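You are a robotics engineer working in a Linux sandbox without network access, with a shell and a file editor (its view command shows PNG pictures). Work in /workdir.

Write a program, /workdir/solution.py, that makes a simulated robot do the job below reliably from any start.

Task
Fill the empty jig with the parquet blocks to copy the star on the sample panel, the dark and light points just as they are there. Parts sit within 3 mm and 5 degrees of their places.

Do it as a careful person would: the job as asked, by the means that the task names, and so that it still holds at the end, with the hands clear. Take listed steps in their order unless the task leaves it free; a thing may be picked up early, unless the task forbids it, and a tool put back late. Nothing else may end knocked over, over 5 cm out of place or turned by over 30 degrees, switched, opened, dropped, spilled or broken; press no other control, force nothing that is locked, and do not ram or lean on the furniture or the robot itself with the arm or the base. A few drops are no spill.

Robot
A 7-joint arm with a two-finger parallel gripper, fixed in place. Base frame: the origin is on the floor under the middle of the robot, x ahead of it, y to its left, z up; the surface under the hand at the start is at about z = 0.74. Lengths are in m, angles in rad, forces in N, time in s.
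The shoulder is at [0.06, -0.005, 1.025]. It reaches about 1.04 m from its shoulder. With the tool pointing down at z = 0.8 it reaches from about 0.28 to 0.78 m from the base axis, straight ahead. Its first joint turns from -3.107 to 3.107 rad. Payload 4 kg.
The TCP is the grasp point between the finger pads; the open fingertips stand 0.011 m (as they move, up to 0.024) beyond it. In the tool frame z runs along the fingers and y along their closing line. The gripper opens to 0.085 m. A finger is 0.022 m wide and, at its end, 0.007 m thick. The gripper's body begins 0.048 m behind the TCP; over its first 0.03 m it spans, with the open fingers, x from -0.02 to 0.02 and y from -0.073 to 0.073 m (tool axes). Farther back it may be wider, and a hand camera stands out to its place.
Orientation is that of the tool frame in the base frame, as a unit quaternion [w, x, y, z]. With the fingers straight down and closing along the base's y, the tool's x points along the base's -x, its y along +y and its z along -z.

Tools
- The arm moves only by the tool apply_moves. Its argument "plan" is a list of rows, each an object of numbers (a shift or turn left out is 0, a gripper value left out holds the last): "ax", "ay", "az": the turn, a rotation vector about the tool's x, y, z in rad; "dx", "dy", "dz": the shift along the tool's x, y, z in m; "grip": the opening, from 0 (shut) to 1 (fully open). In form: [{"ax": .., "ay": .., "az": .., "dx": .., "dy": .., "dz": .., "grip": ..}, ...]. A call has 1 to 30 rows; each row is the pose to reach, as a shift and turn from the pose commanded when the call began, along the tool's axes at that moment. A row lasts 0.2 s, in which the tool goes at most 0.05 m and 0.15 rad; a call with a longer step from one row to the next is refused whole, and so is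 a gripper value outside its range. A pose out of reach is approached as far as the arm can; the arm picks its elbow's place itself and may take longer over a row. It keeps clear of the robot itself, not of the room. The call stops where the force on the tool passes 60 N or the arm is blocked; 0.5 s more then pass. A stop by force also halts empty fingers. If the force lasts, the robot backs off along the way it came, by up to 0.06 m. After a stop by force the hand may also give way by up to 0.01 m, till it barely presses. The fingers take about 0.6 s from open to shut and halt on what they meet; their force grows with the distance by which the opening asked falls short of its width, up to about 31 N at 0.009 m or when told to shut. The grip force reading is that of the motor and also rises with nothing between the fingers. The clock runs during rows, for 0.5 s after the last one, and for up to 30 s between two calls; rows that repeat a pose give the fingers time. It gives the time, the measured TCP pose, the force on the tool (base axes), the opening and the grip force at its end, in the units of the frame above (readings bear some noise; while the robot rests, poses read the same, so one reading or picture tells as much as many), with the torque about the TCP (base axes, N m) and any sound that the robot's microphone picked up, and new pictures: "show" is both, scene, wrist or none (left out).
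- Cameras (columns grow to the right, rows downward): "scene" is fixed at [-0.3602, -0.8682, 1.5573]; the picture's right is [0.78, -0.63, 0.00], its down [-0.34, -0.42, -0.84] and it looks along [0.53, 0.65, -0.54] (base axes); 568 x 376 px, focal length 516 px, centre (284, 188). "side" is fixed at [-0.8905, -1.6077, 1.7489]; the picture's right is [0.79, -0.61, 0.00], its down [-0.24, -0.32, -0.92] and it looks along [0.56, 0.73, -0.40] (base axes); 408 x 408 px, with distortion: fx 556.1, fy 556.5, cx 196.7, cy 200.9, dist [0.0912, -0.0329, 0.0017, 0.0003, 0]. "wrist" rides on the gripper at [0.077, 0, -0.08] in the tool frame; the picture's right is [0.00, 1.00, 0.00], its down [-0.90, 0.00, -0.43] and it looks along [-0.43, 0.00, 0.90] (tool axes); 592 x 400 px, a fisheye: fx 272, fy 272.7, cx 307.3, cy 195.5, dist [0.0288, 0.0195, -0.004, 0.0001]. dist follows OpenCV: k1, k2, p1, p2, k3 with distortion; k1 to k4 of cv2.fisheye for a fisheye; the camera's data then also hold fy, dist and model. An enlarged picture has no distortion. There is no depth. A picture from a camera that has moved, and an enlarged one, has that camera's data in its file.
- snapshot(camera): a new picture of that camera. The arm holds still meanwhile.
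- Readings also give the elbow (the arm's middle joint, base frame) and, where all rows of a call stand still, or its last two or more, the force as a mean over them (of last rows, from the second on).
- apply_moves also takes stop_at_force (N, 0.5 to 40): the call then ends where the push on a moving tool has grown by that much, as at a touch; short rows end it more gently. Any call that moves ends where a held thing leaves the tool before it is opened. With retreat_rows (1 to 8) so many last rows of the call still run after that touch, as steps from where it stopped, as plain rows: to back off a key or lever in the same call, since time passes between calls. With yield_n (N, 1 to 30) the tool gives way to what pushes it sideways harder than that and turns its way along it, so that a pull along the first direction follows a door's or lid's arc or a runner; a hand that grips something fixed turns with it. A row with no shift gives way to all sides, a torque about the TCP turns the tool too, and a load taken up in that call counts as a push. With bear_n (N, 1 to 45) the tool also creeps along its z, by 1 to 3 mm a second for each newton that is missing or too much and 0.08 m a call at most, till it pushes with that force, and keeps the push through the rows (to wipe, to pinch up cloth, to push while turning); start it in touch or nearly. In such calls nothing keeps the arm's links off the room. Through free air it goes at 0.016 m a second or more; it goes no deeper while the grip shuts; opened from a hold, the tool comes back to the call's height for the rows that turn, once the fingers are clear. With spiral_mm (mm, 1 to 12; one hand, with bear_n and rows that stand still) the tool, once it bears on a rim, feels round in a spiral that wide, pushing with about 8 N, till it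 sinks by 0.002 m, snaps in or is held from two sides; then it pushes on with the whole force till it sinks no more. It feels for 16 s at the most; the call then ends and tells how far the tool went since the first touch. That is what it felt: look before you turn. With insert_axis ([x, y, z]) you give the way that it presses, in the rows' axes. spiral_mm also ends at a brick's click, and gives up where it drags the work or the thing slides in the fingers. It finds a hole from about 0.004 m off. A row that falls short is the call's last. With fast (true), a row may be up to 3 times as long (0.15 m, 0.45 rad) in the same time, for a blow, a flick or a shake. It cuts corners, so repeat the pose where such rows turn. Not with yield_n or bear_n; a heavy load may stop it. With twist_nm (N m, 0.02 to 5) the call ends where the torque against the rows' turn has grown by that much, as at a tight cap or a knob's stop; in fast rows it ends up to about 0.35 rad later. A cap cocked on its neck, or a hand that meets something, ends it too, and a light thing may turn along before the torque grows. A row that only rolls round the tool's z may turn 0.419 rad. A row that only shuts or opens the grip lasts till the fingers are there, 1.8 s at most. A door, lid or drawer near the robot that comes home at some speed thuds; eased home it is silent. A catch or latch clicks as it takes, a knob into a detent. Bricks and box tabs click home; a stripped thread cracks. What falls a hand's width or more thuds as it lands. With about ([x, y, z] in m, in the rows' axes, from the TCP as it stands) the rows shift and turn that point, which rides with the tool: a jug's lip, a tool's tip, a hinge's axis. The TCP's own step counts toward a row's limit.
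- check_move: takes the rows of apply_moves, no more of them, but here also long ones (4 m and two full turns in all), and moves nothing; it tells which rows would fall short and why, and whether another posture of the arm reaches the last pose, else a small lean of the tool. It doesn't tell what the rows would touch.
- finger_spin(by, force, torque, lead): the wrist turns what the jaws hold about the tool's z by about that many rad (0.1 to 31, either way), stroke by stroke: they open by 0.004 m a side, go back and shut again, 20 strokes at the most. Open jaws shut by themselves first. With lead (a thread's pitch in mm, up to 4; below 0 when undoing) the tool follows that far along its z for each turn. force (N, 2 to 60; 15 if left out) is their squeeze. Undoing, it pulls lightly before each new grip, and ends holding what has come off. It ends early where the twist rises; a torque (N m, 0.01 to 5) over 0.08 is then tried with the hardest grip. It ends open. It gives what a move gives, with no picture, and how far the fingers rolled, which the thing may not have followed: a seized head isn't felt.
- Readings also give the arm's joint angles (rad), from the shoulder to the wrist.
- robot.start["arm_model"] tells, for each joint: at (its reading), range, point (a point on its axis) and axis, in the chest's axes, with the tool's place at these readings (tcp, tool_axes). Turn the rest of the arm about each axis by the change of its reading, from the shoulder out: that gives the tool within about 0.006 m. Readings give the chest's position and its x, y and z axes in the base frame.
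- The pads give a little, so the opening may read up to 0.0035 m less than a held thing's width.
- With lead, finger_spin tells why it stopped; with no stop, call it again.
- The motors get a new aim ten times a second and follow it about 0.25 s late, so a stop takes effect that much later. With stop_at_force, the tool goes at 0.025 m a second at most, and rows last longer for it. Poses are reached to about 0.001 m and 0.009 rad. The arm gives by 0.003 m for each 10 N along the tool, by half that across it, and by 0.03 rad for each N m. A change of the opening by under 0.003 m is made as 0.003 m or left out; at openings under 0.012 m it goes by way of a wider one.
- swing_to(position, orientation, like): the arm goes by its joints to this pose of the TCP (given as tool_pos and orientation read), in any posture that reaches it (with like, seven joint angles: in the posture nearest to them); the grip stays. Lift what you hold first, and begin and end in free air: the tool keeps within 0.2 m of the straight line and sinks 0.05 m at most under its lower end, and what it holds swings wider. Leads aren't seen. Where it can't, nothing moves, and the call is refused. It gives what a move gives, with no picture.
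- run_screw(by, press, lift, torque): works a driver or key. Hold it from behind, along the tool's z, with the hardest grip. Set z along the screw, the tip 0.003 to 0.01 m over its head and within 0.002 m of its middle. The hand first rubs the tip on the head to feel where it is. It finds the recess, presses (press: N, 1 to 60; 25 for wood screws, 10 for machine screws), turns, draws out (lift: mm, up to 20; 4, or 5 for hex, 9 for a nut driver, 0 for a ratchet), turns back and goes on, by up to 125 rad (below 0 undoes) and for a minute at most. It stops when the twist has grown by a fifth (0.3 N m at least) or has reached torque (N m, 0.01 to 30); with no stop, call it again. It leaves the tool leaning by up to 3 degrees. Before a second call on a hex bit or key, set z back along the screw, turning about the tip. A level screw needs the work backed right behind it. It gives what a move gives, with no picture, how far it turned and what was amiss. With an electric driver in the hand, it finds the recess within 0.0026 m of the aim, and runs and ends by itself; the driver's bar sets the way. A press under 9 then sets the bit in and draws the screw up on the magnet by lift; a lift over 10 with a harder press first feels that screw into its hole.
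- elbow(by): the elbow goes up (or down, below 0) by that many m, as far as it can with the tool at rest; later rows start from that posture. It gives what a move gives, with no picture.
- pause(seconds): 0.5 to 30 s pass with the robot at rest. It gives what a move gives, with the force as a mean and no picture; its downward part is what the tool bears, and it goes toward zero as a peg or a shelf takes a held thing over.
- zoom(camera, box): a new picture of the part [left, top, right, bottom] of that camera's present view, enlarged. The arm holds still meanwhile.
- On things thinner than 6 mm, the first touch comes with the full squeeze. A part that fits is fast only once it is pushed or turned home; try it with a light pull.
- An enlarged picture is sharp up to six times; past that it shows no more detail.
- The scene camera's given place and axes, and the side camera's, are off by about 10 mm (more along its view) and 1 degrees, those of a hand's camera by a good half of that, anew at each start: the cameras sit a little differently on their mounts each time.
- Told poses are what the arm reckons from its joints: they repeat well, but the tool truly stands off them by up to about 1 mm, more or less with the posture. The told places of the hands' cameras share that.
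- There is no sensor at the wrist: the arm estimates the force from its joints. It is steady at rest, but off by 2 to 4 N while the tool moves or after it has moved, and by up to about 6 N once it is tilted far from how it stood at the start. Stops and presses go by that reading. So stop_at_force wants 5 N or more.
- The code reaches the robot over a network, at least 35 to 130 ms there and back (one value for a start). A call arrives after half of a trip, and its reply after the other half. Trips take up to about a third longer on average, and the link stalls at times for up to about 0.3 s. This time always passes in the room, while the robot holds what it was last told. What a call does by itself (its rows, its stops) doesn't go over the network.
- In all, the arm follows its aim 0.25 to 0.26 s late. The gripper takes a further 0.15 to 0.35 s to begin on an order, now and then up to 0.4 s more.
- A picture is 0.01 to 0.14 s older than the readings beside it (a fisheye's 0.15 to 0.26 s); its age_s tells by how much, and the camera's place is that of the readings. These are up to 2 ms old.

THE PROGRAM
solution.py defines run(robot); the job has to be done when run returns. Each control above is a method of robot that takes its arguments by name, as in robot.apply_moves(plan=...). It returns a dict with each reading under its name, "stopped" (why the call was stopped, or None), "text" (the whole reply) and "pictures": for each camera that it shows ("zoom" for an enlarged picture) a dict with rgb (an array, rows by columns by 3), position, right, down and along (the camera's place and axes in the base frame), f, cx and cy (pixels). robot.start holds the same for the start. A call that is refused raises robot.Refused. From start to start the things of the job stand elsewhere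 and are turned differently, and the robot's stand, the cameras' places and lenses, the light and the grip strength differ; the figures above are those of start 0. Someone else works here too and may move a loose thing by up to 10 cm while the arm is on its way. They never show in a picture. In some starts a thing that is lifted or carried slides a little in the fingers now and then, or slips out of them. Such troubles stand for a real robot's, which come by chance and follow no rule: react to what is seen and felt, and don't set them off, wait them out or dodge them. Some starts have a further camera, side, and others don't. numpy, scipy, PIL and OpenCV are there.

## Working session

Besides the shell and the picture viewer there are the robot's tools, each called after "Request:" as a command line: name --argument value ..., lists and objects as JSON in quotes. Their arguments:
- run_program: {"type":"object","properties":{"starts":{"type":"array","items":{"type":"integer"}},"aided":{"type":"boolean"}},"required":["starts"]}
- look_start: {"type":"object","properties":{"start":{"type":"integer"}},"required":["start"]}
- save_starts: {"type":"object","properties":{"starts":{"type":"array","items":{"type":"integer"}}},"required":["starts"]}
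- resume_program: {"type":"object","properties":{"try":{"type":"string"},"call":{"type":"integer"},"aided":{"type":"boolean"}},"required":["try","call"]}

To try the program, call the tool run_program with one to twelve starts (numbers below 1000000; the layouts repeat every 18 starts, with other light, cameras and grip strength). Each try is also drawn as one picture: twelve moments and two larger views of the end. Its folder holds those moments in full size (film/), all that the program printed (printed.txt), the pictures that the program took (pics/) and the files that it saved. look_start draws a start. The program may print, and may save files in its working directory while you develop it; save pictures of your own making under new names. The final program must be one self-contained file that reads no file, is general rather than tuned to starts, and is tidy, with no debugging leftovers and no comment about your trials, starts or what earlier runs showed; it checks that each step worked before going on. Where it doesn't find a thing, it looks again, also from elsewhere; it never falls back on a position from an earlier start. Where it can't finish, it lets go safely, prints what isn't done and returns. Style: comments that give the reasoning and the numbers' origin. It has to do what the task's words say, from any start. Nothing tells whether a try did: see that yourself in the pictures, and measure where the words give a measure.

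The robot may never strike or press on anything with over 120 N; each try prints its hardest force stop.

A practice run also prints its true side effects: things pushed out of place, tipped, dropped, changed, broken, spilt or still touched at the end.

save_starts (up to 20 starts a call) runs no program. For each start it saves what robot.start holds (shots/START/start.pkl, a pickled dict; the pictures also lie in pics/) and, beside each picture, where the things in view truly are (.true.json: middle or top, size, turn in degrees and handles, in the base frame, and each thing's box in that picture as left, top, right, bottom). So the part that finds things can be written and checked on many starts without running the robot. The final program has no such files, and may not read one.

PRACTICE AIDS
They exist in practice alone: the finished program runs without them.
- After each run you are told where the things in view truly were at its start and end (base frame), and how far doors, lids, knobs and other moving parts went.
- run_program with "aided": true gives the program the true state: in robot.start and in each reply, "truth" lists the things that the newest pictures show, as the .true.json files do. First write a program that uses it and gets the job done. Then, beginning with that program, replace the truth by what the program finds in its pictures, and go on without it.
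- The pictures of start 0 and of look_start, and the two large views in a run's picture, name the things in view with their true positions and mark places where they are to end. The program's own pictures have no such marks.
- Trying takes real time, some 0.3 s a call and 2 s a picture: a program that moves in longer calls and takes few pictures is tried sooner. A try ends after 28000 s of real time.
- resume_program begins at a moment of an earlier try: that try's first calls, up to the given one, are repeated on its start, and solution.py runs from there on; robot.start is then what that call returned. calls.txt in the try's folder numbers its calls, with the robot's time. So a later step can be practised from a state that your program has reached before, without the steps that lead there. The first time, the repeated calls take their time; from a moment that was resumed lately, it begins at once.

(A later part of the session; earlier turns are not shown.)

```bash
cd /workdir && cat src/40_find.py src/45_stray.py
```

```text
# ---------------------------------------------------------------- finding things

class Grid:
    """A square grid in plan; rows run along its y, columns along its x."""

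    def __init__(self, centre, half, cell, yaw=0.0):
        self.frame, self.cell = Pose.flat(centre[0], centre[1], 0, yaw), cell
        self.middle = int(half / cell)
        axis = np.arange(-self.middle, self.middle + 1) * cell
        x, y = np.meshgrid(axis, axis)
        self.ground = self.frame(np.dstack([x, y, np.zeros_like(x)]))

    def at(self, z):
        return self.ground + UP * z

    def cell_of(self, points):
        """Column and row of points."""
        return (points[..., :2] - self.frame.p[:2]) @ self.frame.R[:2, :2] / self.cell + self.middle


def warmth(rgb):
    """Red against blue: high on wood, whatever its brightness."""
    return np.log((rgb[..., 0] + 6) / (rgb[..., 2] + 6))


def lightness(rgb):
    return np.log(rgb.mean(-1) + 6)


def ramp(value, low, high):
    return np.clip((value - low) / (high - low), 0, 1)


def find_jig(view, near, reach):
    """A score and the rough pose of the jig: a square ring of wood round a bare floor."""
    cell, best = 0.004, (0.0, None)
    wood = (warmth(view.rgb) + 0.3 * lightness(view.rgb)).astype(np.float32)
    ring = int(round((INNER + OUTER) / 2 / cell))
    for yaw in np.radians(np.arange(0, 90, 5)):
        points = Grid(near, reach + 2 * OUTER, cell, yaw).at(FRAME_Z)
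        seen = view.sees(points).astype(np.float32)
        image = view.sample(view.project(points), wood)
        total = []
        for axis, size in ((0, (2 * ring - 8, 3)), (1, (3, 2 * ring - 8))):
            share = cv2.blur(seen, size)
            bar = cv2.blur(image * seen, size) / np.maximum(share, 1e-3)
            ridge = (bar - np.maximum(np.roll(bar, 5, axis), np.roll(bar, -5, axis))).clip(0, 0.4)
            ridge *= np.minimum(np.roll(share, 5, axis), np.roll(share, -5, axis)) > 0.3
            total += [np.roll(ridge, way * ring, axis) for way in (1, -1)]
        score = np.sort(total, 0)[:3].mean(0)  # the best side is left out: single bars abound
        index = np.unravel_index(score.argmax(), score.shape)
        if score[index] > best[0]:
            best = (float(score[index]), Pose.flat(*points[index], yaw))
    return best


def jig_edges(eye, pixel):
    rim = np.c_[rectangle(-INNER, INNER, -INNER, INNER), np.zeros(4)]
    inside = [edge for a, b in zip(rim, np.roll(rim, 1, 0))
              for edge in wall_edges(a, b, FRAME_Z - FLOOR_Z, eye, pixel)]
    return JIG_BOX.edges_seen(eye, pixel) + inside


def calibrate(views, guesses, spread, screens=()):
    """The hand camera's mount and the jig's pose that agree best with the jig's edges in all views."""
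    sightings = []
    for view, guess in zip(views, guesses):
        pose, quality = fit_edges(view, jig_edges, guess, spread, screens, 0.003)
        if quality > 0.6:
            pixel = view.pixel_size(pose.p)
            scan = EdgeScan(view, pose, jig_edges(pose.inverse()(view.pose.p), pixel), 3 * pixel, screens, 0.003)
            sightings.append((scan, *scan.peaks(np.zeros(len(scan.points)), 1.5)))
    if len(sightings) < 3:
        raise Trouble("the jig could not be measured")

    def unpack(x):
        return Pose().nudged(x[:6]), Pose.flat(*x[6:8], FRAME_Z, x[8]), x[9:].reshape(-1, 3)

    def misses(x):
        # The mount is told to about 6 mm and 0.012 rad, the arm's place at each view to 0.5 mm.
        mount, jig, slips = unpack(x)
        pixels = [np.sqrt(trust) * (scan.shifts(jig, (scan.view.told @ mount).shifted(slip)) - found)
                  for (scan, found, trust), slip in zip(sightings, slips)]
        return np.r_[np.concatenate(pixels), x[:3] / 0.006, x[3:6] / 0.012, x[9:] / 0.0005]

    first = np.r_[np.zeros(6), guesses[0].p[:2], guesses[0].yaw, np.zeros(3 * len(sightings))]
    mount, jig, _ = unpack(least_squares(misses, first, loss="soft_l1", x_scale=0.001).x)
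    for view in views:
        view.pose = view.told @ mount
    return mount, jig


def star_edges(eye, pixel):
    """The seams round the sample's points, which are laid without gaps."""
    top = SHAPES["dark"].prism.top * SIDE * np.sin(EIGHTH) / DIAMOND
    return [(pose(a), pose(b)) for _, pose in PATTERN[8:]
            for a, b in zip(top, np.roll(top, -1, 0)) if np.linalg.norm(b - a) > 0.01]


def find_easel(view, near):
    """Pose of the sample's easel and the fit's quality: a star of pale and dark wood in oak."""
    grid = Grid(near, 0.5, 0.006)
    spots = PANEL(np.array([pose([along, 0, 0]) for kind, pose in PATTERN
                            for along in ((-0.02, 0.02) if kind == "dark" else (0.0,))]))
    colours = [view.sample(view.project(grid.at(BENCH_Z + spot[2]))) for spot in spots]
    layers = np.array([(warmth(rgb), lightness(rgb)) for rgb in colours])
    guesses = []
    for yaw in np.radians(np.arange(0, 360, 6)):
        shifts = np.rint(spots @ turn(UP * yaw).T / grid.cell).astype(int)
        warm, light = np.stack([np.roll(layer, (-y, -x), (1, 2)) for layer, (x, y, _) in zip(layers, shifts)], 1)
        oak = warm[:8].mean(0) - warm[:8].std(0) - warm[8:].mean(0)
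        inner, outer = light[8::2], light[9::2]
        score = np.minimum(oak, (inner + outer).std(0) / 2 - np.abs(inner - outer).mean(0))
        index = np.unravel_index(score.argmax(), score.shape)
        guesses.append((score[index], Pose.flat(*grid.at(BENCH_Z)[index], yaw)))
    fits = [fit_edges(view, star_edges, guess @ PANEL, (0.012, 0.012, 0.012, 0.1, 0.02, 0.06), spacing=0.003)
            for score, guess in sorted(guesses, key=lambda guess: -guess[0])[:3] if score > 0.15]
    panel, quality = max(fits, key=lambda fit: fit[1], default=(PANEL, 0.0))
    easel = panel @ PANEL.inverse()
    return Pose.flat(*easel.p[:2], BENCH_Z, easel.yaw), quality


def read_points(view, panel):
    """The kinds of the star's eight points, or None unless four are plainly darker than the rest."""
    spots = [(panel @ pose)(SHAPES["dark"].prism.top * 0.4) for _, pose in PATTERN[8:]]
    if not view.sees(np.vstack(spots)).all():
        return None
    light = np.array([lightness(view.colour_at(points)) for points in spots])
    darker, lighter = np.sort(light)[3:5]
    return ["dark" if value <= darker else "light" for value in light] if lighter - darker > 0.3 else None


def find_bench(views, jig):
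    """For each of the jig's four sides: how far off the dark mat ends, and the warmth beyond."""
    grid = Grid(jig.p, 0.7, 0.004, jig.yaw)
    points, sums = grid.at(BENCH_Z), 0.0
    for view in views:
        rgb = view.sample(view.project(points))
        usable = view.sees(points) & (warmth(rgb) < 0.2)  # wood does not mark the bench's end
        light, warm, usable = (np.array([np.rot90(image, k) for k in range(4)])
                               for image in (lightness(rgb), warmth(rgb), usable))
        both = usable[..., 4:] & usable[..., :-4]
        rise = (light[..., 4:] - light[..., :-4]).clip(-0.1, 0.3)
        sums = sums + np.array([(value * both).sum(1) for value in (rise, warm[..., 4:], 1.0)])
    reach = (np.arange(sums.shape[2]) + 2 - grid.middle) * grid.cell
    rise = gaussian_filter1d(sums[0] / (sums[2] + 60), 1.0, axis=1) * (reach > OUTER + 0.03)
    if rise.max(1).min() < 0.05:
        raise Trouble("the bench's edges could not be made out")
    return [(reach[end], warm[end:end + 12].sum() / count[end:end + 12].sum())
            for end, warm, count in zip(rise.argmax(1), sums[1], sums[2])]


class Block:
    def __init__(self, kind, pose):
        self.kind, self.pose, self.shape = kind, pose, SHAPES[kind]

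    @property
    def solid(self):
        return self.shape.prism, self.pose

    @property
    def corners(self):
        return self.pose(self.shape.prism.corners)

    @property
    def middle(self):
        return self.pose((0, 0, -THICKNESS / 2))

    @property
    def on_bench(self):
        """Whether it lies flat on the bench itself."""
        return self.corners[:, 2].max() < BENCH_Z + THICKNESS + 0.002


def footprints(views, grid, screens):
    """How surely a piece of wood as thick as a block lies on each cell of the bench.

    A block's image, cast on the planes of its top and of its foot, overlaps just in its footprint.
    """
    planes = [grid.at(BENCH_Z + THICKNESS - 0.001), grid.at(BENCH_Z + 0.001)]
    total = count = np.zeros(grid.ground.shape[:2])
    for view in views:
        seen = view.sees(planes[0], screens) & view.sees(planes[1])
        if not seen.any():
            continue
        pixels = [view.project(plane) for plane in planes]
        warm, light = warmth(view.rgb), lightness(view.rgb)
        light[warm < -0.2] = np.percentile(view.sample(pixels[1], light)[seen], 30)  # blue is no wood
        ground = view.sample(pixels[1], light)
        ground[~seen] = np.median(ground[seen])
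        coarse = cv2.resize(ground, None, fx=grid.cell / 0.015, fy=grid.cell / 0.015, interpolation=cv2.INTER_AREA)
        mat = cv2.resize(median_filter(coarse, 9), ground.shape[::-1])
        # Oak and walnut are warmer than the grey mat (by 0.22 at least), and their blurred edge
        # lies at half their warmth. Maple may bleach out, but is lighter by 0.6 at least.
        warm /= np.maximum(0.55 * cv2.dilate(warm, np.ones((7, 7))), 0.16)
        wood = [np.maximum(ramp(view.sample(at, warm), 0.7, 1.3), ramp(view.sample(at, light) - mat, 0.35, 0.55))
                for at in pixels]
        weight = seen / np.linalg.norm(planes[0] - view.pose.p, axis=2) ** 6  # near views count most
        total, count = total + weight * np.minimum(*wood), count + weight
    return ((total + 0.004) / (count + 0.01)).astype(np.float32)


def outline_matches(image, grid, kind):
    """(score, block) wherever the kind's outline is filled with wood and a band round it is not."""
    shape = SHAPES[kind]
    stencil = Grid((0, 0), shape.radius + 0.008, grid.cell).at(-THICKNESS / 2)
    best, best_yaw = np.full(image.shape, -1, np.float32), np.zeros(image.shape)
    for yaw in np.arange(0, shape.period - 0.01, np.pi / 24):
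        outside = shape.prism.distance(stencil @ turn(UP * yaw))
        inside, band = outside < -0.001, (outside > 0.001) & (outside < 0.007)
        score = cv2.filter2D(image, -1, (inside / inside.sum() - band / band.sum()).astype(np.float32))
        best_yaw[score > best] = yaw
        best = np.maximum(best, score)
    peaks = np.argwhere((best > 0.45) & (best == cv2.dilate(best, np.ones((7, 7)))))
    tops = grid.at(BENCH_Z + THICKNESS)
    return [(best[i, j], Block(kind, Pose.flat(*tops[i, j], grid.frame.yaw + best_yaw[i, j]))) for i, j in peaks]


def kind_by_colour(view, block):
    """The kind that a block's outline and the colour of its top make it, or None if they clash.

    Hues hold under any exposure: green exceeds blue by 0.33 or more (in logs) on oak and by
    under 0.3 on the others; red exceeds green by 0.2 or more on walnut, under 0.13 on maple.
    """
    red, green, blue = np.log(view.colour_at(block.pose(block.shape.prism.top * 0.4)) + 6)
    if block.kind in ("square", "triangle"):
        return block.kind if green - blue > 0.25 else None
    if green - blue > 0.42:
        return None
    return "dark" if red - green > 0.165 + 0.2 * (green - np.log(150)) else "light"


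def find_blocks(views, grid, screens, plausible):
    """The blocks that lie flat on the bench within the grid, best first."""
    image, found = footprints(views, grid, screens), []
    for score, block in [match for kind in ("square", "triangle", "dark") for match in outline_matches(image, grid, kind)]:
        witnesses = [view for view in views if view.sees(block.corners, screens).mean() > 0.7]
        if not witnesses or not plausible(block):
            continue
        view = min(witnesses, key=lambda view: view.pixel_size(block.pose.p))
        block.pose, quality = fit_edges(view, block.shape.edges_seen, block.pose,
                                        (0.005, 0.005, 0, 0, 0, 0.13), screens)
        block.kind = kind_by_colour(view, block)
        if block.kind and quality > 0.5:
            # A triangle also fits into the corner of a larger block, so it yields to a close rival.
            found.append((score + quality - 0.1 * (block.kind == "triangle"), block))
    blocks = []
    for merit, block in sorted(found, key=lambda match: -match[0]):
        if merit > 1.2 and all(np.linalg.norm(block.pose.p - other.pose.p) > 0.032 for other in blocks):
            blocks.append(block)
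    return blocks


# ---------------------------------------------------------------- finding a fallen block

class Overlay:
    """A picture cast on a level plane, where straight edges are straight, with what it shows of a block."""

    WAYS = 8  # edge directions told apart

    def __init__(self, view, grid, kind, known):
        self.eye, self.grid = view.pose.p, grid
        plane = grid.at(FRAME_Z)
        rgb, seen = view.sample(view.project(plane)), view.sees(plane)
        # On the root of the brightness, wood grain slopes by under 0.1 a millimetre and edges by more.
        root, unit = np.sqrt(rgb + 10), 1000 * 0.001 / (8 * grid.cell)
        slopes = [cv2.Sobel(root, cv2.CV_32F, *order) * unit for order in ((1, 0), (0, 1))]
        edges = (cv2.Canny(*(slope.astype(np.int16) for slope in slopes), 80, 160, L2gradient=True) > 0) & seen
        normal = np.angle(((slopes[0] + 1j * slopes[1]) ** 2).sum(2)) / 2
        explained = np.zeros(edges.shape, np.uint8)
        for prism, pose in known:
            for edge in prism.edges_seen(pose.inverse()(self.eye), 1e-6):
                cv2.polylines(explained, [np.rint(self.cast(pose(edge))).astype(np.int32)], False, 1, 4)

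        def distances(mask):
            along = [mask & (np.abs(wrap(normal - k * np.pi / self.WAYS, np.pi)) < 0.35) for k in range(self.WAYS)]
            return np.array([cv2.distanceTransform(np.uint8(~edge), cv2.DIST_L2, 3) for edge in along]) * grid.cell

        self.to_new, self.to_any, self.seen = distances(edges & (explained == 0)), distances(edges), seen
        red, green, blue = np.moveaxis(np.log(rgb + 6), -1, 0)
        oak, walnut = ramp(green - blue, 0.25, 0.38), ramp(red - green - 0.2 * (green - np.log(150)), 0.13, 0.2)
        wood = np.maximum(ramp(red - blue, 0.08, 0.18), ramp(green, np.log(225), np.log(245)))
        match = {"dark": walnut * ramp(green - blue, 0.5, 0.4), "light": wood * (1 - walnut)}.get(kind, oak)
        self.match = np.where(seen, match, 0.5)

    def cast(self, points):
        """Column and row at which points show."""
        scale = (self.eye[2] - FRAME_Z) / (self.eye[2] - points[..., 2:])
        return self.grid.cell_of(self.eye[:2] + (points[..., :2] - self.eye[:2]) * scale)

    def evidence(self, blur):
        """By direction: 1 on an edge that nothing known explains, less on others, 0 far from any."""
        new, any_edge = (1 / (1 + (distance / blur) ** 2) for distance in (self.to_new, self.to_any))
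        return np.where(self.seen, np.maximum(new, 0.5 * any_edge), 0.35)


def look_up(image, cells, *layer):
    column, row = np.moveaxis(np.rint(cells).astype(np.int32).clip(0, image.shape[-1] - 1), -1, 0)
    return image[(*layer, row, column)]


def find_stray(views, kind, near, reach, known):
    """A block lying anyhow near a point, among the known solids, and how well it fits (0 to 1).

    Random resting poses are scored by how their edges and colour agree with all views; the
    best are varied and thinned out, with the edges looked at ever more sharply.
    """
    prism, random = SHAPES[kind].prism, np.random.default_rng(0)
    grid = Grid(near, reach + 0.07, 0.0007)
    overlays = [Overlay(view, grid, kind, known) for view in views]
    corners, count = prism.corners + UP * THICKNESS / 2, len(prism.top)
    # Each edge as its two corners and the two faces that meet in it.
    sides = [k for k in range(count) if np.linalg.norm(prism.top[k] - prism.top[(k + 1) % count]) > 0.01]
    edges = np.array([(k + low * count, (k + 1) % count + low * count, k, count + low) for k in sides for low in (0, 1)]
                     + [(k, k + count, k, before) for k, before in zip(sides, np.roll(sides, 1))])
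    offsets = prism.offsets + prism.normals[:, 2] * THICKNESS / 2
    shares = np.linspace(0.12, 0.88, 5)[:, None]

    def score(places, axes, maps):
        """The evidence gathered, and its mean."""
        points = places[:, None] + corners @ axes.transpose(0, 2, 1)
        gain = length = colour = 0.0
        for overlay, evidence in zip(overlays, maps):
            facing = np.einsum("nj,njk->nk", overlay.eye - places, axes) @ prism.normals.T > offsets
            cast = overlay.cast(points).astype(np.float32)
            start, way = cast[:, edges[:, 0]], cast[:, edges[:, 1]] - cast[:, edges[:, 0]]
            direction = np.rint(np.arctan2(way[..., 0], -way[..., 1]) / np.pi * Overlay.WAYS).astype(int) % Overlay.WAYS
            found = look_up(evidence, start[:, :, None] + shares * way[:, :, None], direction[..., None]).mean(2)
            weight = np.linalg.norm(way, axis=2) * (facing[:, edges[:, 2]] | facing[:, edges[:, 3]])
            gain, length = gain + (weight * found).sum(1), length + weight.sum(1)
            colour += look_up(overlay.match, 0.4 * cast.mean(1, keepdims=True) + 0.6 * cast[:, :count]).mean(1) / len(overlays)
        return 0.7 * gain / length + 0.3 * colour

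    ground = np.full(grid.ground.shape[:2], BENCH_Z, np.float32)
    for solid, pose in sorted(known, key=lambda thing: thing[1](thing[0].corners)[:, 2].max()):
        points = pose(solid.corners)
        cv2.fillConvexPoly(ground, cv2.convexHull(np.rint(grid.cell_of(points)).astype(np.int32)), points[:, 2].max())
    ground = cv2.erode(ground, np.ones((5, 5)))
    skin = np.vstack([np.linspace(corners[a], corners[b], 6) for a, b in edges[:, :2]] + [corners * (0.5, 0.5, 1)])

    # Poses start where the wood's colour shows: lying flat, leaning, or standing on a side.
    total = 30000
    odds = np.min([cv2.blur(overlay.match, (15, 15)) for overlay in overlays], 0).clip(0.05, 1) ** 2
    odds *= np.linalg.norm((grid.ground - near)[..., :2], axis=2) < reach
    places = grid.ground.reshape(-1, 3)[random.choice(odds.size, total, p=odds.ravel() / odds.sum())]
    tilt = random.uniform(-0.5, 1.0, total).clip(0)
    hinge = random.uniform(0, 2 * np.pi, total)
    lean = tilt[:, None] * np.c_[np.cos(hinge), np.sin(hinge), np.zeros(total)]
    lean[:total // 6] = np.cross(prism.normals[random.choice(sides, total // 6)], -UP) * np.pi / 2
    axes = turn(np.outer(random.uniform(0, 2 * np.pi, total), UP)) @ turn(lean)
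    points = places[:, None] + skin @ axes.transpose(0, 2, 1)
    places[:, 2] = (look_up(ground, grid.cell_of(points)) - points[..., 2]).max(1)
    merit = score(places, axes, [overlay.evidence(0.004) for overlay in overlays])

    for keep, blur in ((400, 0.004), (300, 0.003), (150, 0.0025), (80, 0.002), (40, 0.0015), (20, 0.001), (8, 0.001), (3, 0.001)):
        best, maps = np.argsort(-merit)[:keep], [overlay.evidence(blur) for overlay in overlays]
        places, axes, brood = places[best], axes[best], 3000 // keep
        for _ in range(3):
            steps = random.normal(0, blur, (keep, brood, 6)) * random.random((keep, brood, 1))
            steps[:, 0] = 0
            tried = (places[:, None] + steps[..., :3]).reshape(-1, 3)
            turned = turn(steps[..., 3:].reshape(-1, 3) / 0.025) @ np.repeat(axes, brood, 0)
            merit = score(tried, turned, maps)
            best = merit.reshape(keep, brood).argmax(1) + brood * np.arange(keep)
            places, axes, merit = tried[best], turned[best], merit[best]
    best = merit.argmax()
    return Block(kind, Pose(places[best], axes[best]) @ Pose(UP * THICKNESS / 2)), float(merit[best])
```

```bash
cd /workdir && cat src/50_arm.py src/60_room.py
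```

```text
# ---------------------------------------------------------------- the arm

class Arm:
    """Moves the tool between stances and takes the hand camera's pictures."""

    def __init__(self, robot):
        self.robot = robot
        start = robot.start
        model = start["arm_model"]
        shoulder, elbow, wrist = (np.array(model["point"][i]) for i in (1, 3, 5))
        self.shoulder = np.array(start["chest position"]) + np.r_[model["point"][0][:2], shoulder[2]]
        self.upper, self.fore = np.linalg.norm(elbow - shoulder), np.linalg.norm(wrist - elbow)
        self.hand = np.linalg.norm(model["tcp"] - wrist)
        self.read(start)
        self.aim = self.pose  # the pose last commanded, from which rows count
        self.mount = Pose()  # the hand camera's true pose in its told one
        self.balance = np.ones(3)  # gains that take out its colour cast
        self.lens = View(start["pictures"]["wrist"])
        self.camera = self.pose.inverse() @ self.lens.told

    def read(self, reply):
        w, x, y, z = reply["orientation"]
        self.pose = Pose(reply["tool_pos"], Rotation.from_quat([x, y, z, w]).as_matrix())
        self.width, self.joints = reply["width"], reply["joint angles"]
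        self.elbow, self.force = np.array(reply["elbow"]), np.array(reply["force"])
        self.stopped = reply["stopped"]

    def call(self, control, **arguments):
        try:
            return getattr(self.robot, control)(**arguments)
        except self.robot.Refused as refusal:
            raise Trouble(f"{control} was refused: {refusal}") from refusal

    def bearing(self, point):
        return np.arctan2(point[1] - self.shoulder[1], point[0] - self.shoulder[0])

    def stance_for(self, pose):
        """The stance of a tool pose, with the last joint within half a turn of its middle."""
        return stance_of(pose, self.bearing(pose.p - self.hand * pose.R[:, 2]))

    @property
    def stance(self):
        wrist = self.pose.p - self.hand * self.pose.R[:, 2]
        return stance_of(self.aim, self.bearing(wrist) + self.joints[6])

    def posture(self, stances):
        """Elbow, wrist and whether the joints allow it, for each stance, with the elbow on top."""
        stances, axes = np.atleast_2d(stances), stance_axes(stances)
        fingers = axes[:, :, 2]
        wrist = stances[:, :3] - self.hand * fingers
        span = np.linalg.norm(wrist - self.shoulder, axis=1, keepdims=True)
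        out = (wrist - self.shoulder) / span
        across = np.cross(UP, out)
        across /= np.linalg.norm(across, axis=1, keepdims=True)
        cosine = ((self.upper ** 2 + span ** 2 - self.fore ** 2) / (2 * self.upper * span)).clip(-1, 1)
        elbow = self.shoulder + self.upper * (cosine * out + np.sqrt(1 - cosine ** 2) * np.cross(out, across))
        forearm = (wrist - elbow) / self.fore
        bend = np.arctan2((np.cross(forearm, fingers) * across).sum(1), (forearm * fingers).sum(1))
        roll = np.arctan2((forearm * axes[:, :, 1]).sum(1), (forearm * axes[:, :, 0]).sum(1))
        # The joints' ranges less a reserve; a straight wrist is singular and is kept off too.
        allowed = ((span[:, 0] > 0.262) & (span[:, 0] < self.upper + self.fore - 0.02)
                   & (bend > 0.15) & (bend < 1.9) & (np.abs(roll) < 2.85))
        return elbow, wrist, allowed

    def send(self, poses, width=None, **options):
        """One call, a row for each pose. True if it was not stopped."""
        rows = [dict(zip(("dx", "dy", "dz", "ax", "ay", "az"), map(float, self.aim.step_to(pose)))) for pose in poses]
        if width is not None:
            for row in rows:
                row["grip"] = float(np.clip(width / FULL_OPEN, 0, 1))
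        self.read(self.call("apply_moves", plan=rows, **options))
        # The commanded pose is not told, so it is reckoned; readings scatter half a millimetre
        # round it and only keep the reckoning from drifting, except after a stop.
        miss = poses[-1].step_to(self.pose)
        lost = self.stopped or np.linalg.norm(miss[:3]) > 0.002 or np.linalg.norm(miss[3:]) > 0.02
        self.aim = self.pose if lost else poses[-1].nudged(0.2 * miss)
        return not self.stopped

    def move(self, *stances, width=None, step=0.04, settle=0, **options):
        """Straight lines through the stances, resting `settle` rows at the end. True if not stopped."""
        rows, start = [], self.stance
        for number, stance in enumerate(stances):
            # The arm lags its aim by a row and would cut corners, so it rests at them.
            rows += list(between(start, stance, step, 0.14)) + [stance] * (number < len(stances) - 1)
            start = stance
        rows += [start] * settle
        while rows:
            count = min(len(rows), 21)  # 21 rows turn less than half a turn
            if not self.send([pose_of(row) for row in rows[:count]], width, **options):
                return False
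            rows = rows[count:]
        return True

    def grip(self, width):
        return self.send([self.aim], width)

    def settle(self, goal, point, tolerance, wall=np.zeros(3)):
        """Brings a point of the tool to where the goal stance has it in plan, as the readings tell.

        The joints come to rest up to half a millimetre off their aim, differently each time.
        No correction is made along `wall`, the normal of a wall that the load bears on.
        """
        for _ in range(6):
            miss = pose_of(goal)(point) - self.pose(point)
            miss -= wall * (wall @ miss)
            twist = wrap(pose_of(goal).yaw - self.pose.yaw)
            if np.linalg.norm(miss * (1, 1, 0.3)) < tolerance and abs(twist) < 0.006:
                break
            if not self.move(self.stance + np.r_[0.7 * miss, 0.7 * twist, 0, 0]):
                return False
            tolerance *= 1.1
        return True

    def tidy_posture(self):
        """Puts the elbow on top, where `posture` expects it; it wanders as the hand turns."""
        stance = self.stance
        bearing = self.bearing(self.pose.p)
        if abs(self.joints[0] - bearing) > np.pi / 2 and self.joints[1] < 0 or abs(self.joints[4]) > 2.0:
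            roll = float(np.clip(stance[3] - bearing, -2.2, 2.2))
            pose = pose_of(np.r_[stance[:2], max(stance[2], 1.05), bearing + roll, 0, 0])
            x, y, z, w = Rotation.from_matrix(pose.R).as_quat()
            self.read(self.call("swing_to", position=pose.p.tolist(), orientation=[w, x, y, z],
                                like=[float(bearing), 0.4, 0.0, 1.5, 0.0, 1.3, roll]))
            self.aim = self.pose
        elif np.linalg.norm(self.elbow - self.posture(stance)[0][0]) > 0.09:
            self.read(self.call("elbow", by=0.3))
            self.aim = self.pose

    def view(self, picture):
        """A hand picture taken at rest. Its told place differs from the tool's readings by up
        to a millimetre; moves go by the readings, so the picture is made to go by them too."""
        view = View(picture)
        view.tool = Pose(self.pose.p, view.told.R @ self.camera.R.T)
        view.told = view.tool @ self.camera
        view.pose = view.told @ self.mount
        view.hand = [(box, view.tool) for box in hand_screens(self.width)]
        view.rgb *= self.balance
        return view

    def look(self, points=None):
        """The hand camera's whole picture, or an enlarged one round the points."""
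        if points is None:
            return self.view(self.call("snapshot", camera="wrist")["pictures"]["wrist"])
        pixels = self.lens.project(points, self.pose @ self.camera @ self.mount)
        # Enlarged more than about threefold, the blocks' rounded edges would only look blurred.
        middle, half = (pixels.max(0) + pixels.min(0)) / 2, np.maximum(np.ptp(pixels, axis=0) / 2 + 8, 100)
        low = np.clip(middle - half, (90, 0), self.lens.size - (150, 100))
        high = np.clip(middle + half, low + 60, self.lens.size - (80, 0))
        box = [int(v) for v in (*low, *high)]
        return self.view(self.call("zoom", camera="wrist", box=box)["pictures"]["zoom"])

    def viewpoints(self, target, distance, yaw):
        """Stances that show the target from that far, upright ones near the yaw first."""
        bearing = self.bearing(target)
        turns = wrap(yaw - bearing + np.arange(16) * np.pi / 8)
        outward = np.cross(-UP, heading(bearing))[:2]
        stances = np.array([np.r_[0, 0, 0, bearing + angle, lean * outward]
                            for lean in np.arange(0, 0.9, 0.12) for angle in turns])
        # 0.2 rad inward of the fingers' direction is midway between them and the picture's top.
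        offset = self.camera.p + distance * np.array([-np.sin(0.2), 0, np.cos(0.2)])
        stances[:, :3] = target - stance_axes(stances) @ offset
        cost = np.abs(wrap(stances[:, 3] - yaw)) + 2 * np.linalg.norm(stances[:, 4:], axis=1)
        return stances[np.argsort(cost)]


# ---------------------------------------------------------------- keeping clear

LIFT = 0.05  # from a grasp up to the travelling height: a held block then clears laid ones by 16 mm
TRAVEL_GAP = 0.010  # kept round the hand on its ways


def slab(top):
    return Prism(rectangle(-3, 3, -3, 3), -1.0, top), Pose()


def gaps(points, radii, solids):
    """For each row of balls, the least gap to the solids, which are (prism, pose)."""
    least = np.ones(points.shape[:-1])
    for prism, pose in solids:
        least = np.minimum(least, prism.distance((points - pose.p) @ pose.R))
    return (least - radii).min(-1)


class Room:
    """What stands round the work, and ways for the arm between it."""

    def __init__(self, arm):
        self.arm = arm
        base = Prism([0.06 * heading(k * EIGHTH)[:2] for k in range(8)], -0.3, 0.06)
        self.tall = [(base, Pose(arm.shoulder))]  # the arm's own foot; later walls and easel
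        self.low = []  # the jig and the bench
        self.cover = slab(0.98)  # over all that is not listed as tall; the easel is 0.97 high
        self.jig = self.bounds = self.easel = None

    def furnish(self, jig, sides):
        """Takes in the jig and, for each of its sides, the bench's end and the warmth beyond."""
        self.jig, self.bounds = jig, []
        self.low = [slab(BENCH_Z)] + [(part, jig @ quarter) for part in (JIG_BATTEN, JIG_BRACKET) for quarter in QUARTERS]
        for quarter, (reach, warm) in zip(QUARTERS, sides):
            frame = jig @ quarter
            if frame.inverse()(self.arm.shoulder)[0] > reach:  # the open side, where the robot stands
                self.bounds.append(reach)
            elif warm < -0.03:  # a blue bench adjoins; its boxes and tins begin 0.1 m in
                self.bounds.append(reach + 0.08)
                self.tall.append((Prism(rectangle(reach + 0.10, 2, -2, 2), -0.1, 0.04), frame))
            else:  # a wall
                self.bounds.append(reach)
                self.tall.append((Prism(rectangle(reach - 0.003, 2, -2, 2), -1, 2), frame))

    def add_easel(self, easel):
        self.easel = (EASEL, easel @ EASEL_FRAME)
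        self.tall.append(self.easel)
        self.cover = slab(LAID_Z)

    def inset(self, points):
        """How far points lie within the bench's edges."""
        x, y, _ = np.moveaxis(self.jig.inverse()(points), -1, 0)
        return np.min([bound - along for bound, along in zip(self.bounds, (x, y, -x, -y))], 0)

    def clearance(self, stances, width, solids, held=None):
        """The least gap at each stance, or -1 where the joints do not allow it.

        The fingers are known to a millimetre; the rest of the arm gets a reserve on top.
        """
        stances = np.atleast_2d(stances)
        balls = [finger_balls(width), body_balls(width) + (0, 0, 0, 0.004)]
        if held:
            corners = held.corners
            rim = np.vstack([corners, (corners + np.roll(corners, 1, 0)) / 2])
            balls.append(np.c_[rim, np.zeros(len(rim))])
        balls = np.vstack(balls)
        points = stances[:, None, :3] + balls[:, :3] @ stance_axes(stances).transpose(0, 2, 1)
        elbow, wrist, allowed = self.arm.posture(stances)
        forearm = wrist[:, None] + np.linspace(0.2, 1, 5)[:, None] * (elbow - wrist)[:, None]
        least = np.minimum(gaps(points, balls[:, 3], self.tall + solids),
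                           gaps(forearm, np.linspace(0.06, 0.10, 5), self.tall[1:]))
        return np.where(allowed, least, -1.0)

    def route(self, start, goal, width, held, solids):
        """Stances to pass on a free way to the goal, or None: a shortest path among random ones."""
        solids = [self.cover] + solids
        ends = self.clearance([start, goal], width, solids, held)
        needed = min(TRAVEL_GAP, ends[1] - 0.001)

        def free(a, b):
            gap = self.clearance(between(a, b, 0.012, 0.08), width, solids, held)
            if a is start and ends[0] < needed:  # a tight start may be left, if not for a tighter spot
                return (gap >= np.minimum(np.maximum.accumulate(np.r_[ends[0], gap])[:-1] - 0.001, needed)).all()
            return gap.min() >= needed

        if free(start, goal):
            return [goal]
        random = np.random.default_rng(0)
        vias = start + random.uniform(-0.3, 1.3, (900, 6)).clip(0, 1) * (goal - start)
        vias[:150], vias[150:300] = start, goal
        vias[:, :2] += random.normal(0, 0.09, (900, 2))
        vias[:, 2] += random.exponential(0.05, 900) * (random.random(900) < 0.6)
        usable = self.clearance(vias, width, solids, held) > 1.5 * TRAVEL_GAP
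        if held:  # should the block slip, it is to land on the bench
            usable &= self.inset(vias[:, :3]) > 0.05
        nodes = [start, goal] + list(random.permutation(vias[usable])[:250])
        steps = np.array(nodes)[:, None] - np.array(nodes)
        lengths = 0.04 + np.linalg.norm(steps * (1, 1, 3 if held else 1, 0.1, 0.2, 0.2), axis=2)
        checked = set()
        for _ in range(600):
            before = dijkstra(lengths, indices=0, return_predecessors=True)[1]
            path = [1]
            while path[0] > 0:
                path.insert(0, before[path[0]])
            if path[0] < 0:
                break
            for a, b in zip(path, path[1:]):
                if (a, b) not in checked and not free(nodes[a], nodes[b]):
                    lengths[a, b] = np.inf
                    break
                checked.add((a, b))
            else:
                return [nodes[index] for index in path[1:]]
        return None


Grasp = namedtuple("Grasp", "cost stance width opening upright")


def reach_across(shape, centre, closing):
    """Twice the farthest that a block's outline lies from a grip's centre between the pads."""
    outline = shape.prism.outline
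    rim = np.vstack([np.linspace(a, b, 30) for a, b in zip(outline, np.roll(outline, -1, 0))]) - centre
    return 2 * np.abs(rim[np.abs(rim @ (-closing[1], closing[0])) < 0.013] @ closing).max()


def grasp_options(arm, block, upright):
    """Grasps that the joints allow, best first, each with the gap that it needs round the hand.

    Upright ones hold the block by its top few millimetres, ready for the jig. The others lean
    or sit askew and serve to fetch a block that is out of reach or hemmed in.
    """
    shape, options, yaw_now = block.shape, [], arm.stance[3]
    grips = shape.grips if upright else shape.grips + shape.spare_grips
    skews, pitches, rolls = [(0,)] * 3 if upright else (np.arange(-2, 3) * 0.18, np.arange(-6, 7) * 0.15, np.arange(-2, 3) * 0.1)
    leans = {(pitch, roll): FINGERS_DOWN @ turn((roll, 0, 0)) @ turn((0, pitch, 0)) for pitch in pitches for roll in rolls}
    for (angle, width, centre), side, skew in itertools.product(grips, (0, np.pi), skews):
        yawed = turn(UP * (angle - np.pi / 2 + side + skew))
        span = max(width, reach_across(shape, centre, yawed[:2, 1]))
        for (pitch, roll), lean in leans.items():
            axes = yawed @ lean
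            # A diamond is let go with the fingertips above its neighbours, so it is held shallowest.
            depth = 0.008 if block.kind in POINTS else 0.009
            if not upright:  # no deeper than leaves the lowest finger corner 4 mm above the bench
                depth = min(0.009 + 0.02 * abs(roll),
                            THICKNESS - 0.004 - 0.011 * abs(np.sin(pitch)) - (span / 2 + 0.015) * abs(roll))
            tip = np.r_[centre + 0.006 * axes[:2, 2], -depth]
            stance = arm.stance_for(block.pose @ Pose(tip - fingertip(width) * axes[:, 2], axes))
            cost = abs(pitch) + 4 * abs(roll) + 2 * abs(skew) + 28 * np.hypot(*centre) + 0.05 * abs(stance[3] - yaw_now)
            options.append(Grasp(cost, stance, width, span + THICKNESS * abs(roll) / 2, upright))
    stances = np.array([option.stance for option in options])
    allowed = arm.posture(stances)[2] & arm.posture(raised(stances, LIFT))[2]
    return sorted(((option._replace(cost=option.cost + extra, opening=min(FULL_OPEN, option.opening + slack)), gap)
                   for option in itertools.compress(options, allowed)
                   for extra, slack, gap in ((0, 0.016, 0.004), (0.3, 0.010, 0.0025), (0.9, 0.006, 0.0015))),
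                  key=lambda option: option[0].cost)


def free_grasps(room, block, upright, others):
    """The grasps for which the open hand finds room, best first."""
    near = [other.solid for other in others if other is not block and np.linalg.norm(other.pose.p - block.pose.p) < 0.2]
    for grasp, gap in grasp_options(room.arm, block, upright):
        way = [raised(grasp.stance, by) for by in (0, 0.012, 0.03)]
        if (room.clearance(way, grasp.opening, room.low + near + [block.solid]).min() > gap
                and room.clearance(raised(grasp.stance, LIFT), grasp.opening, [room.cover])[0] > 0.004):
            yield grasp
```

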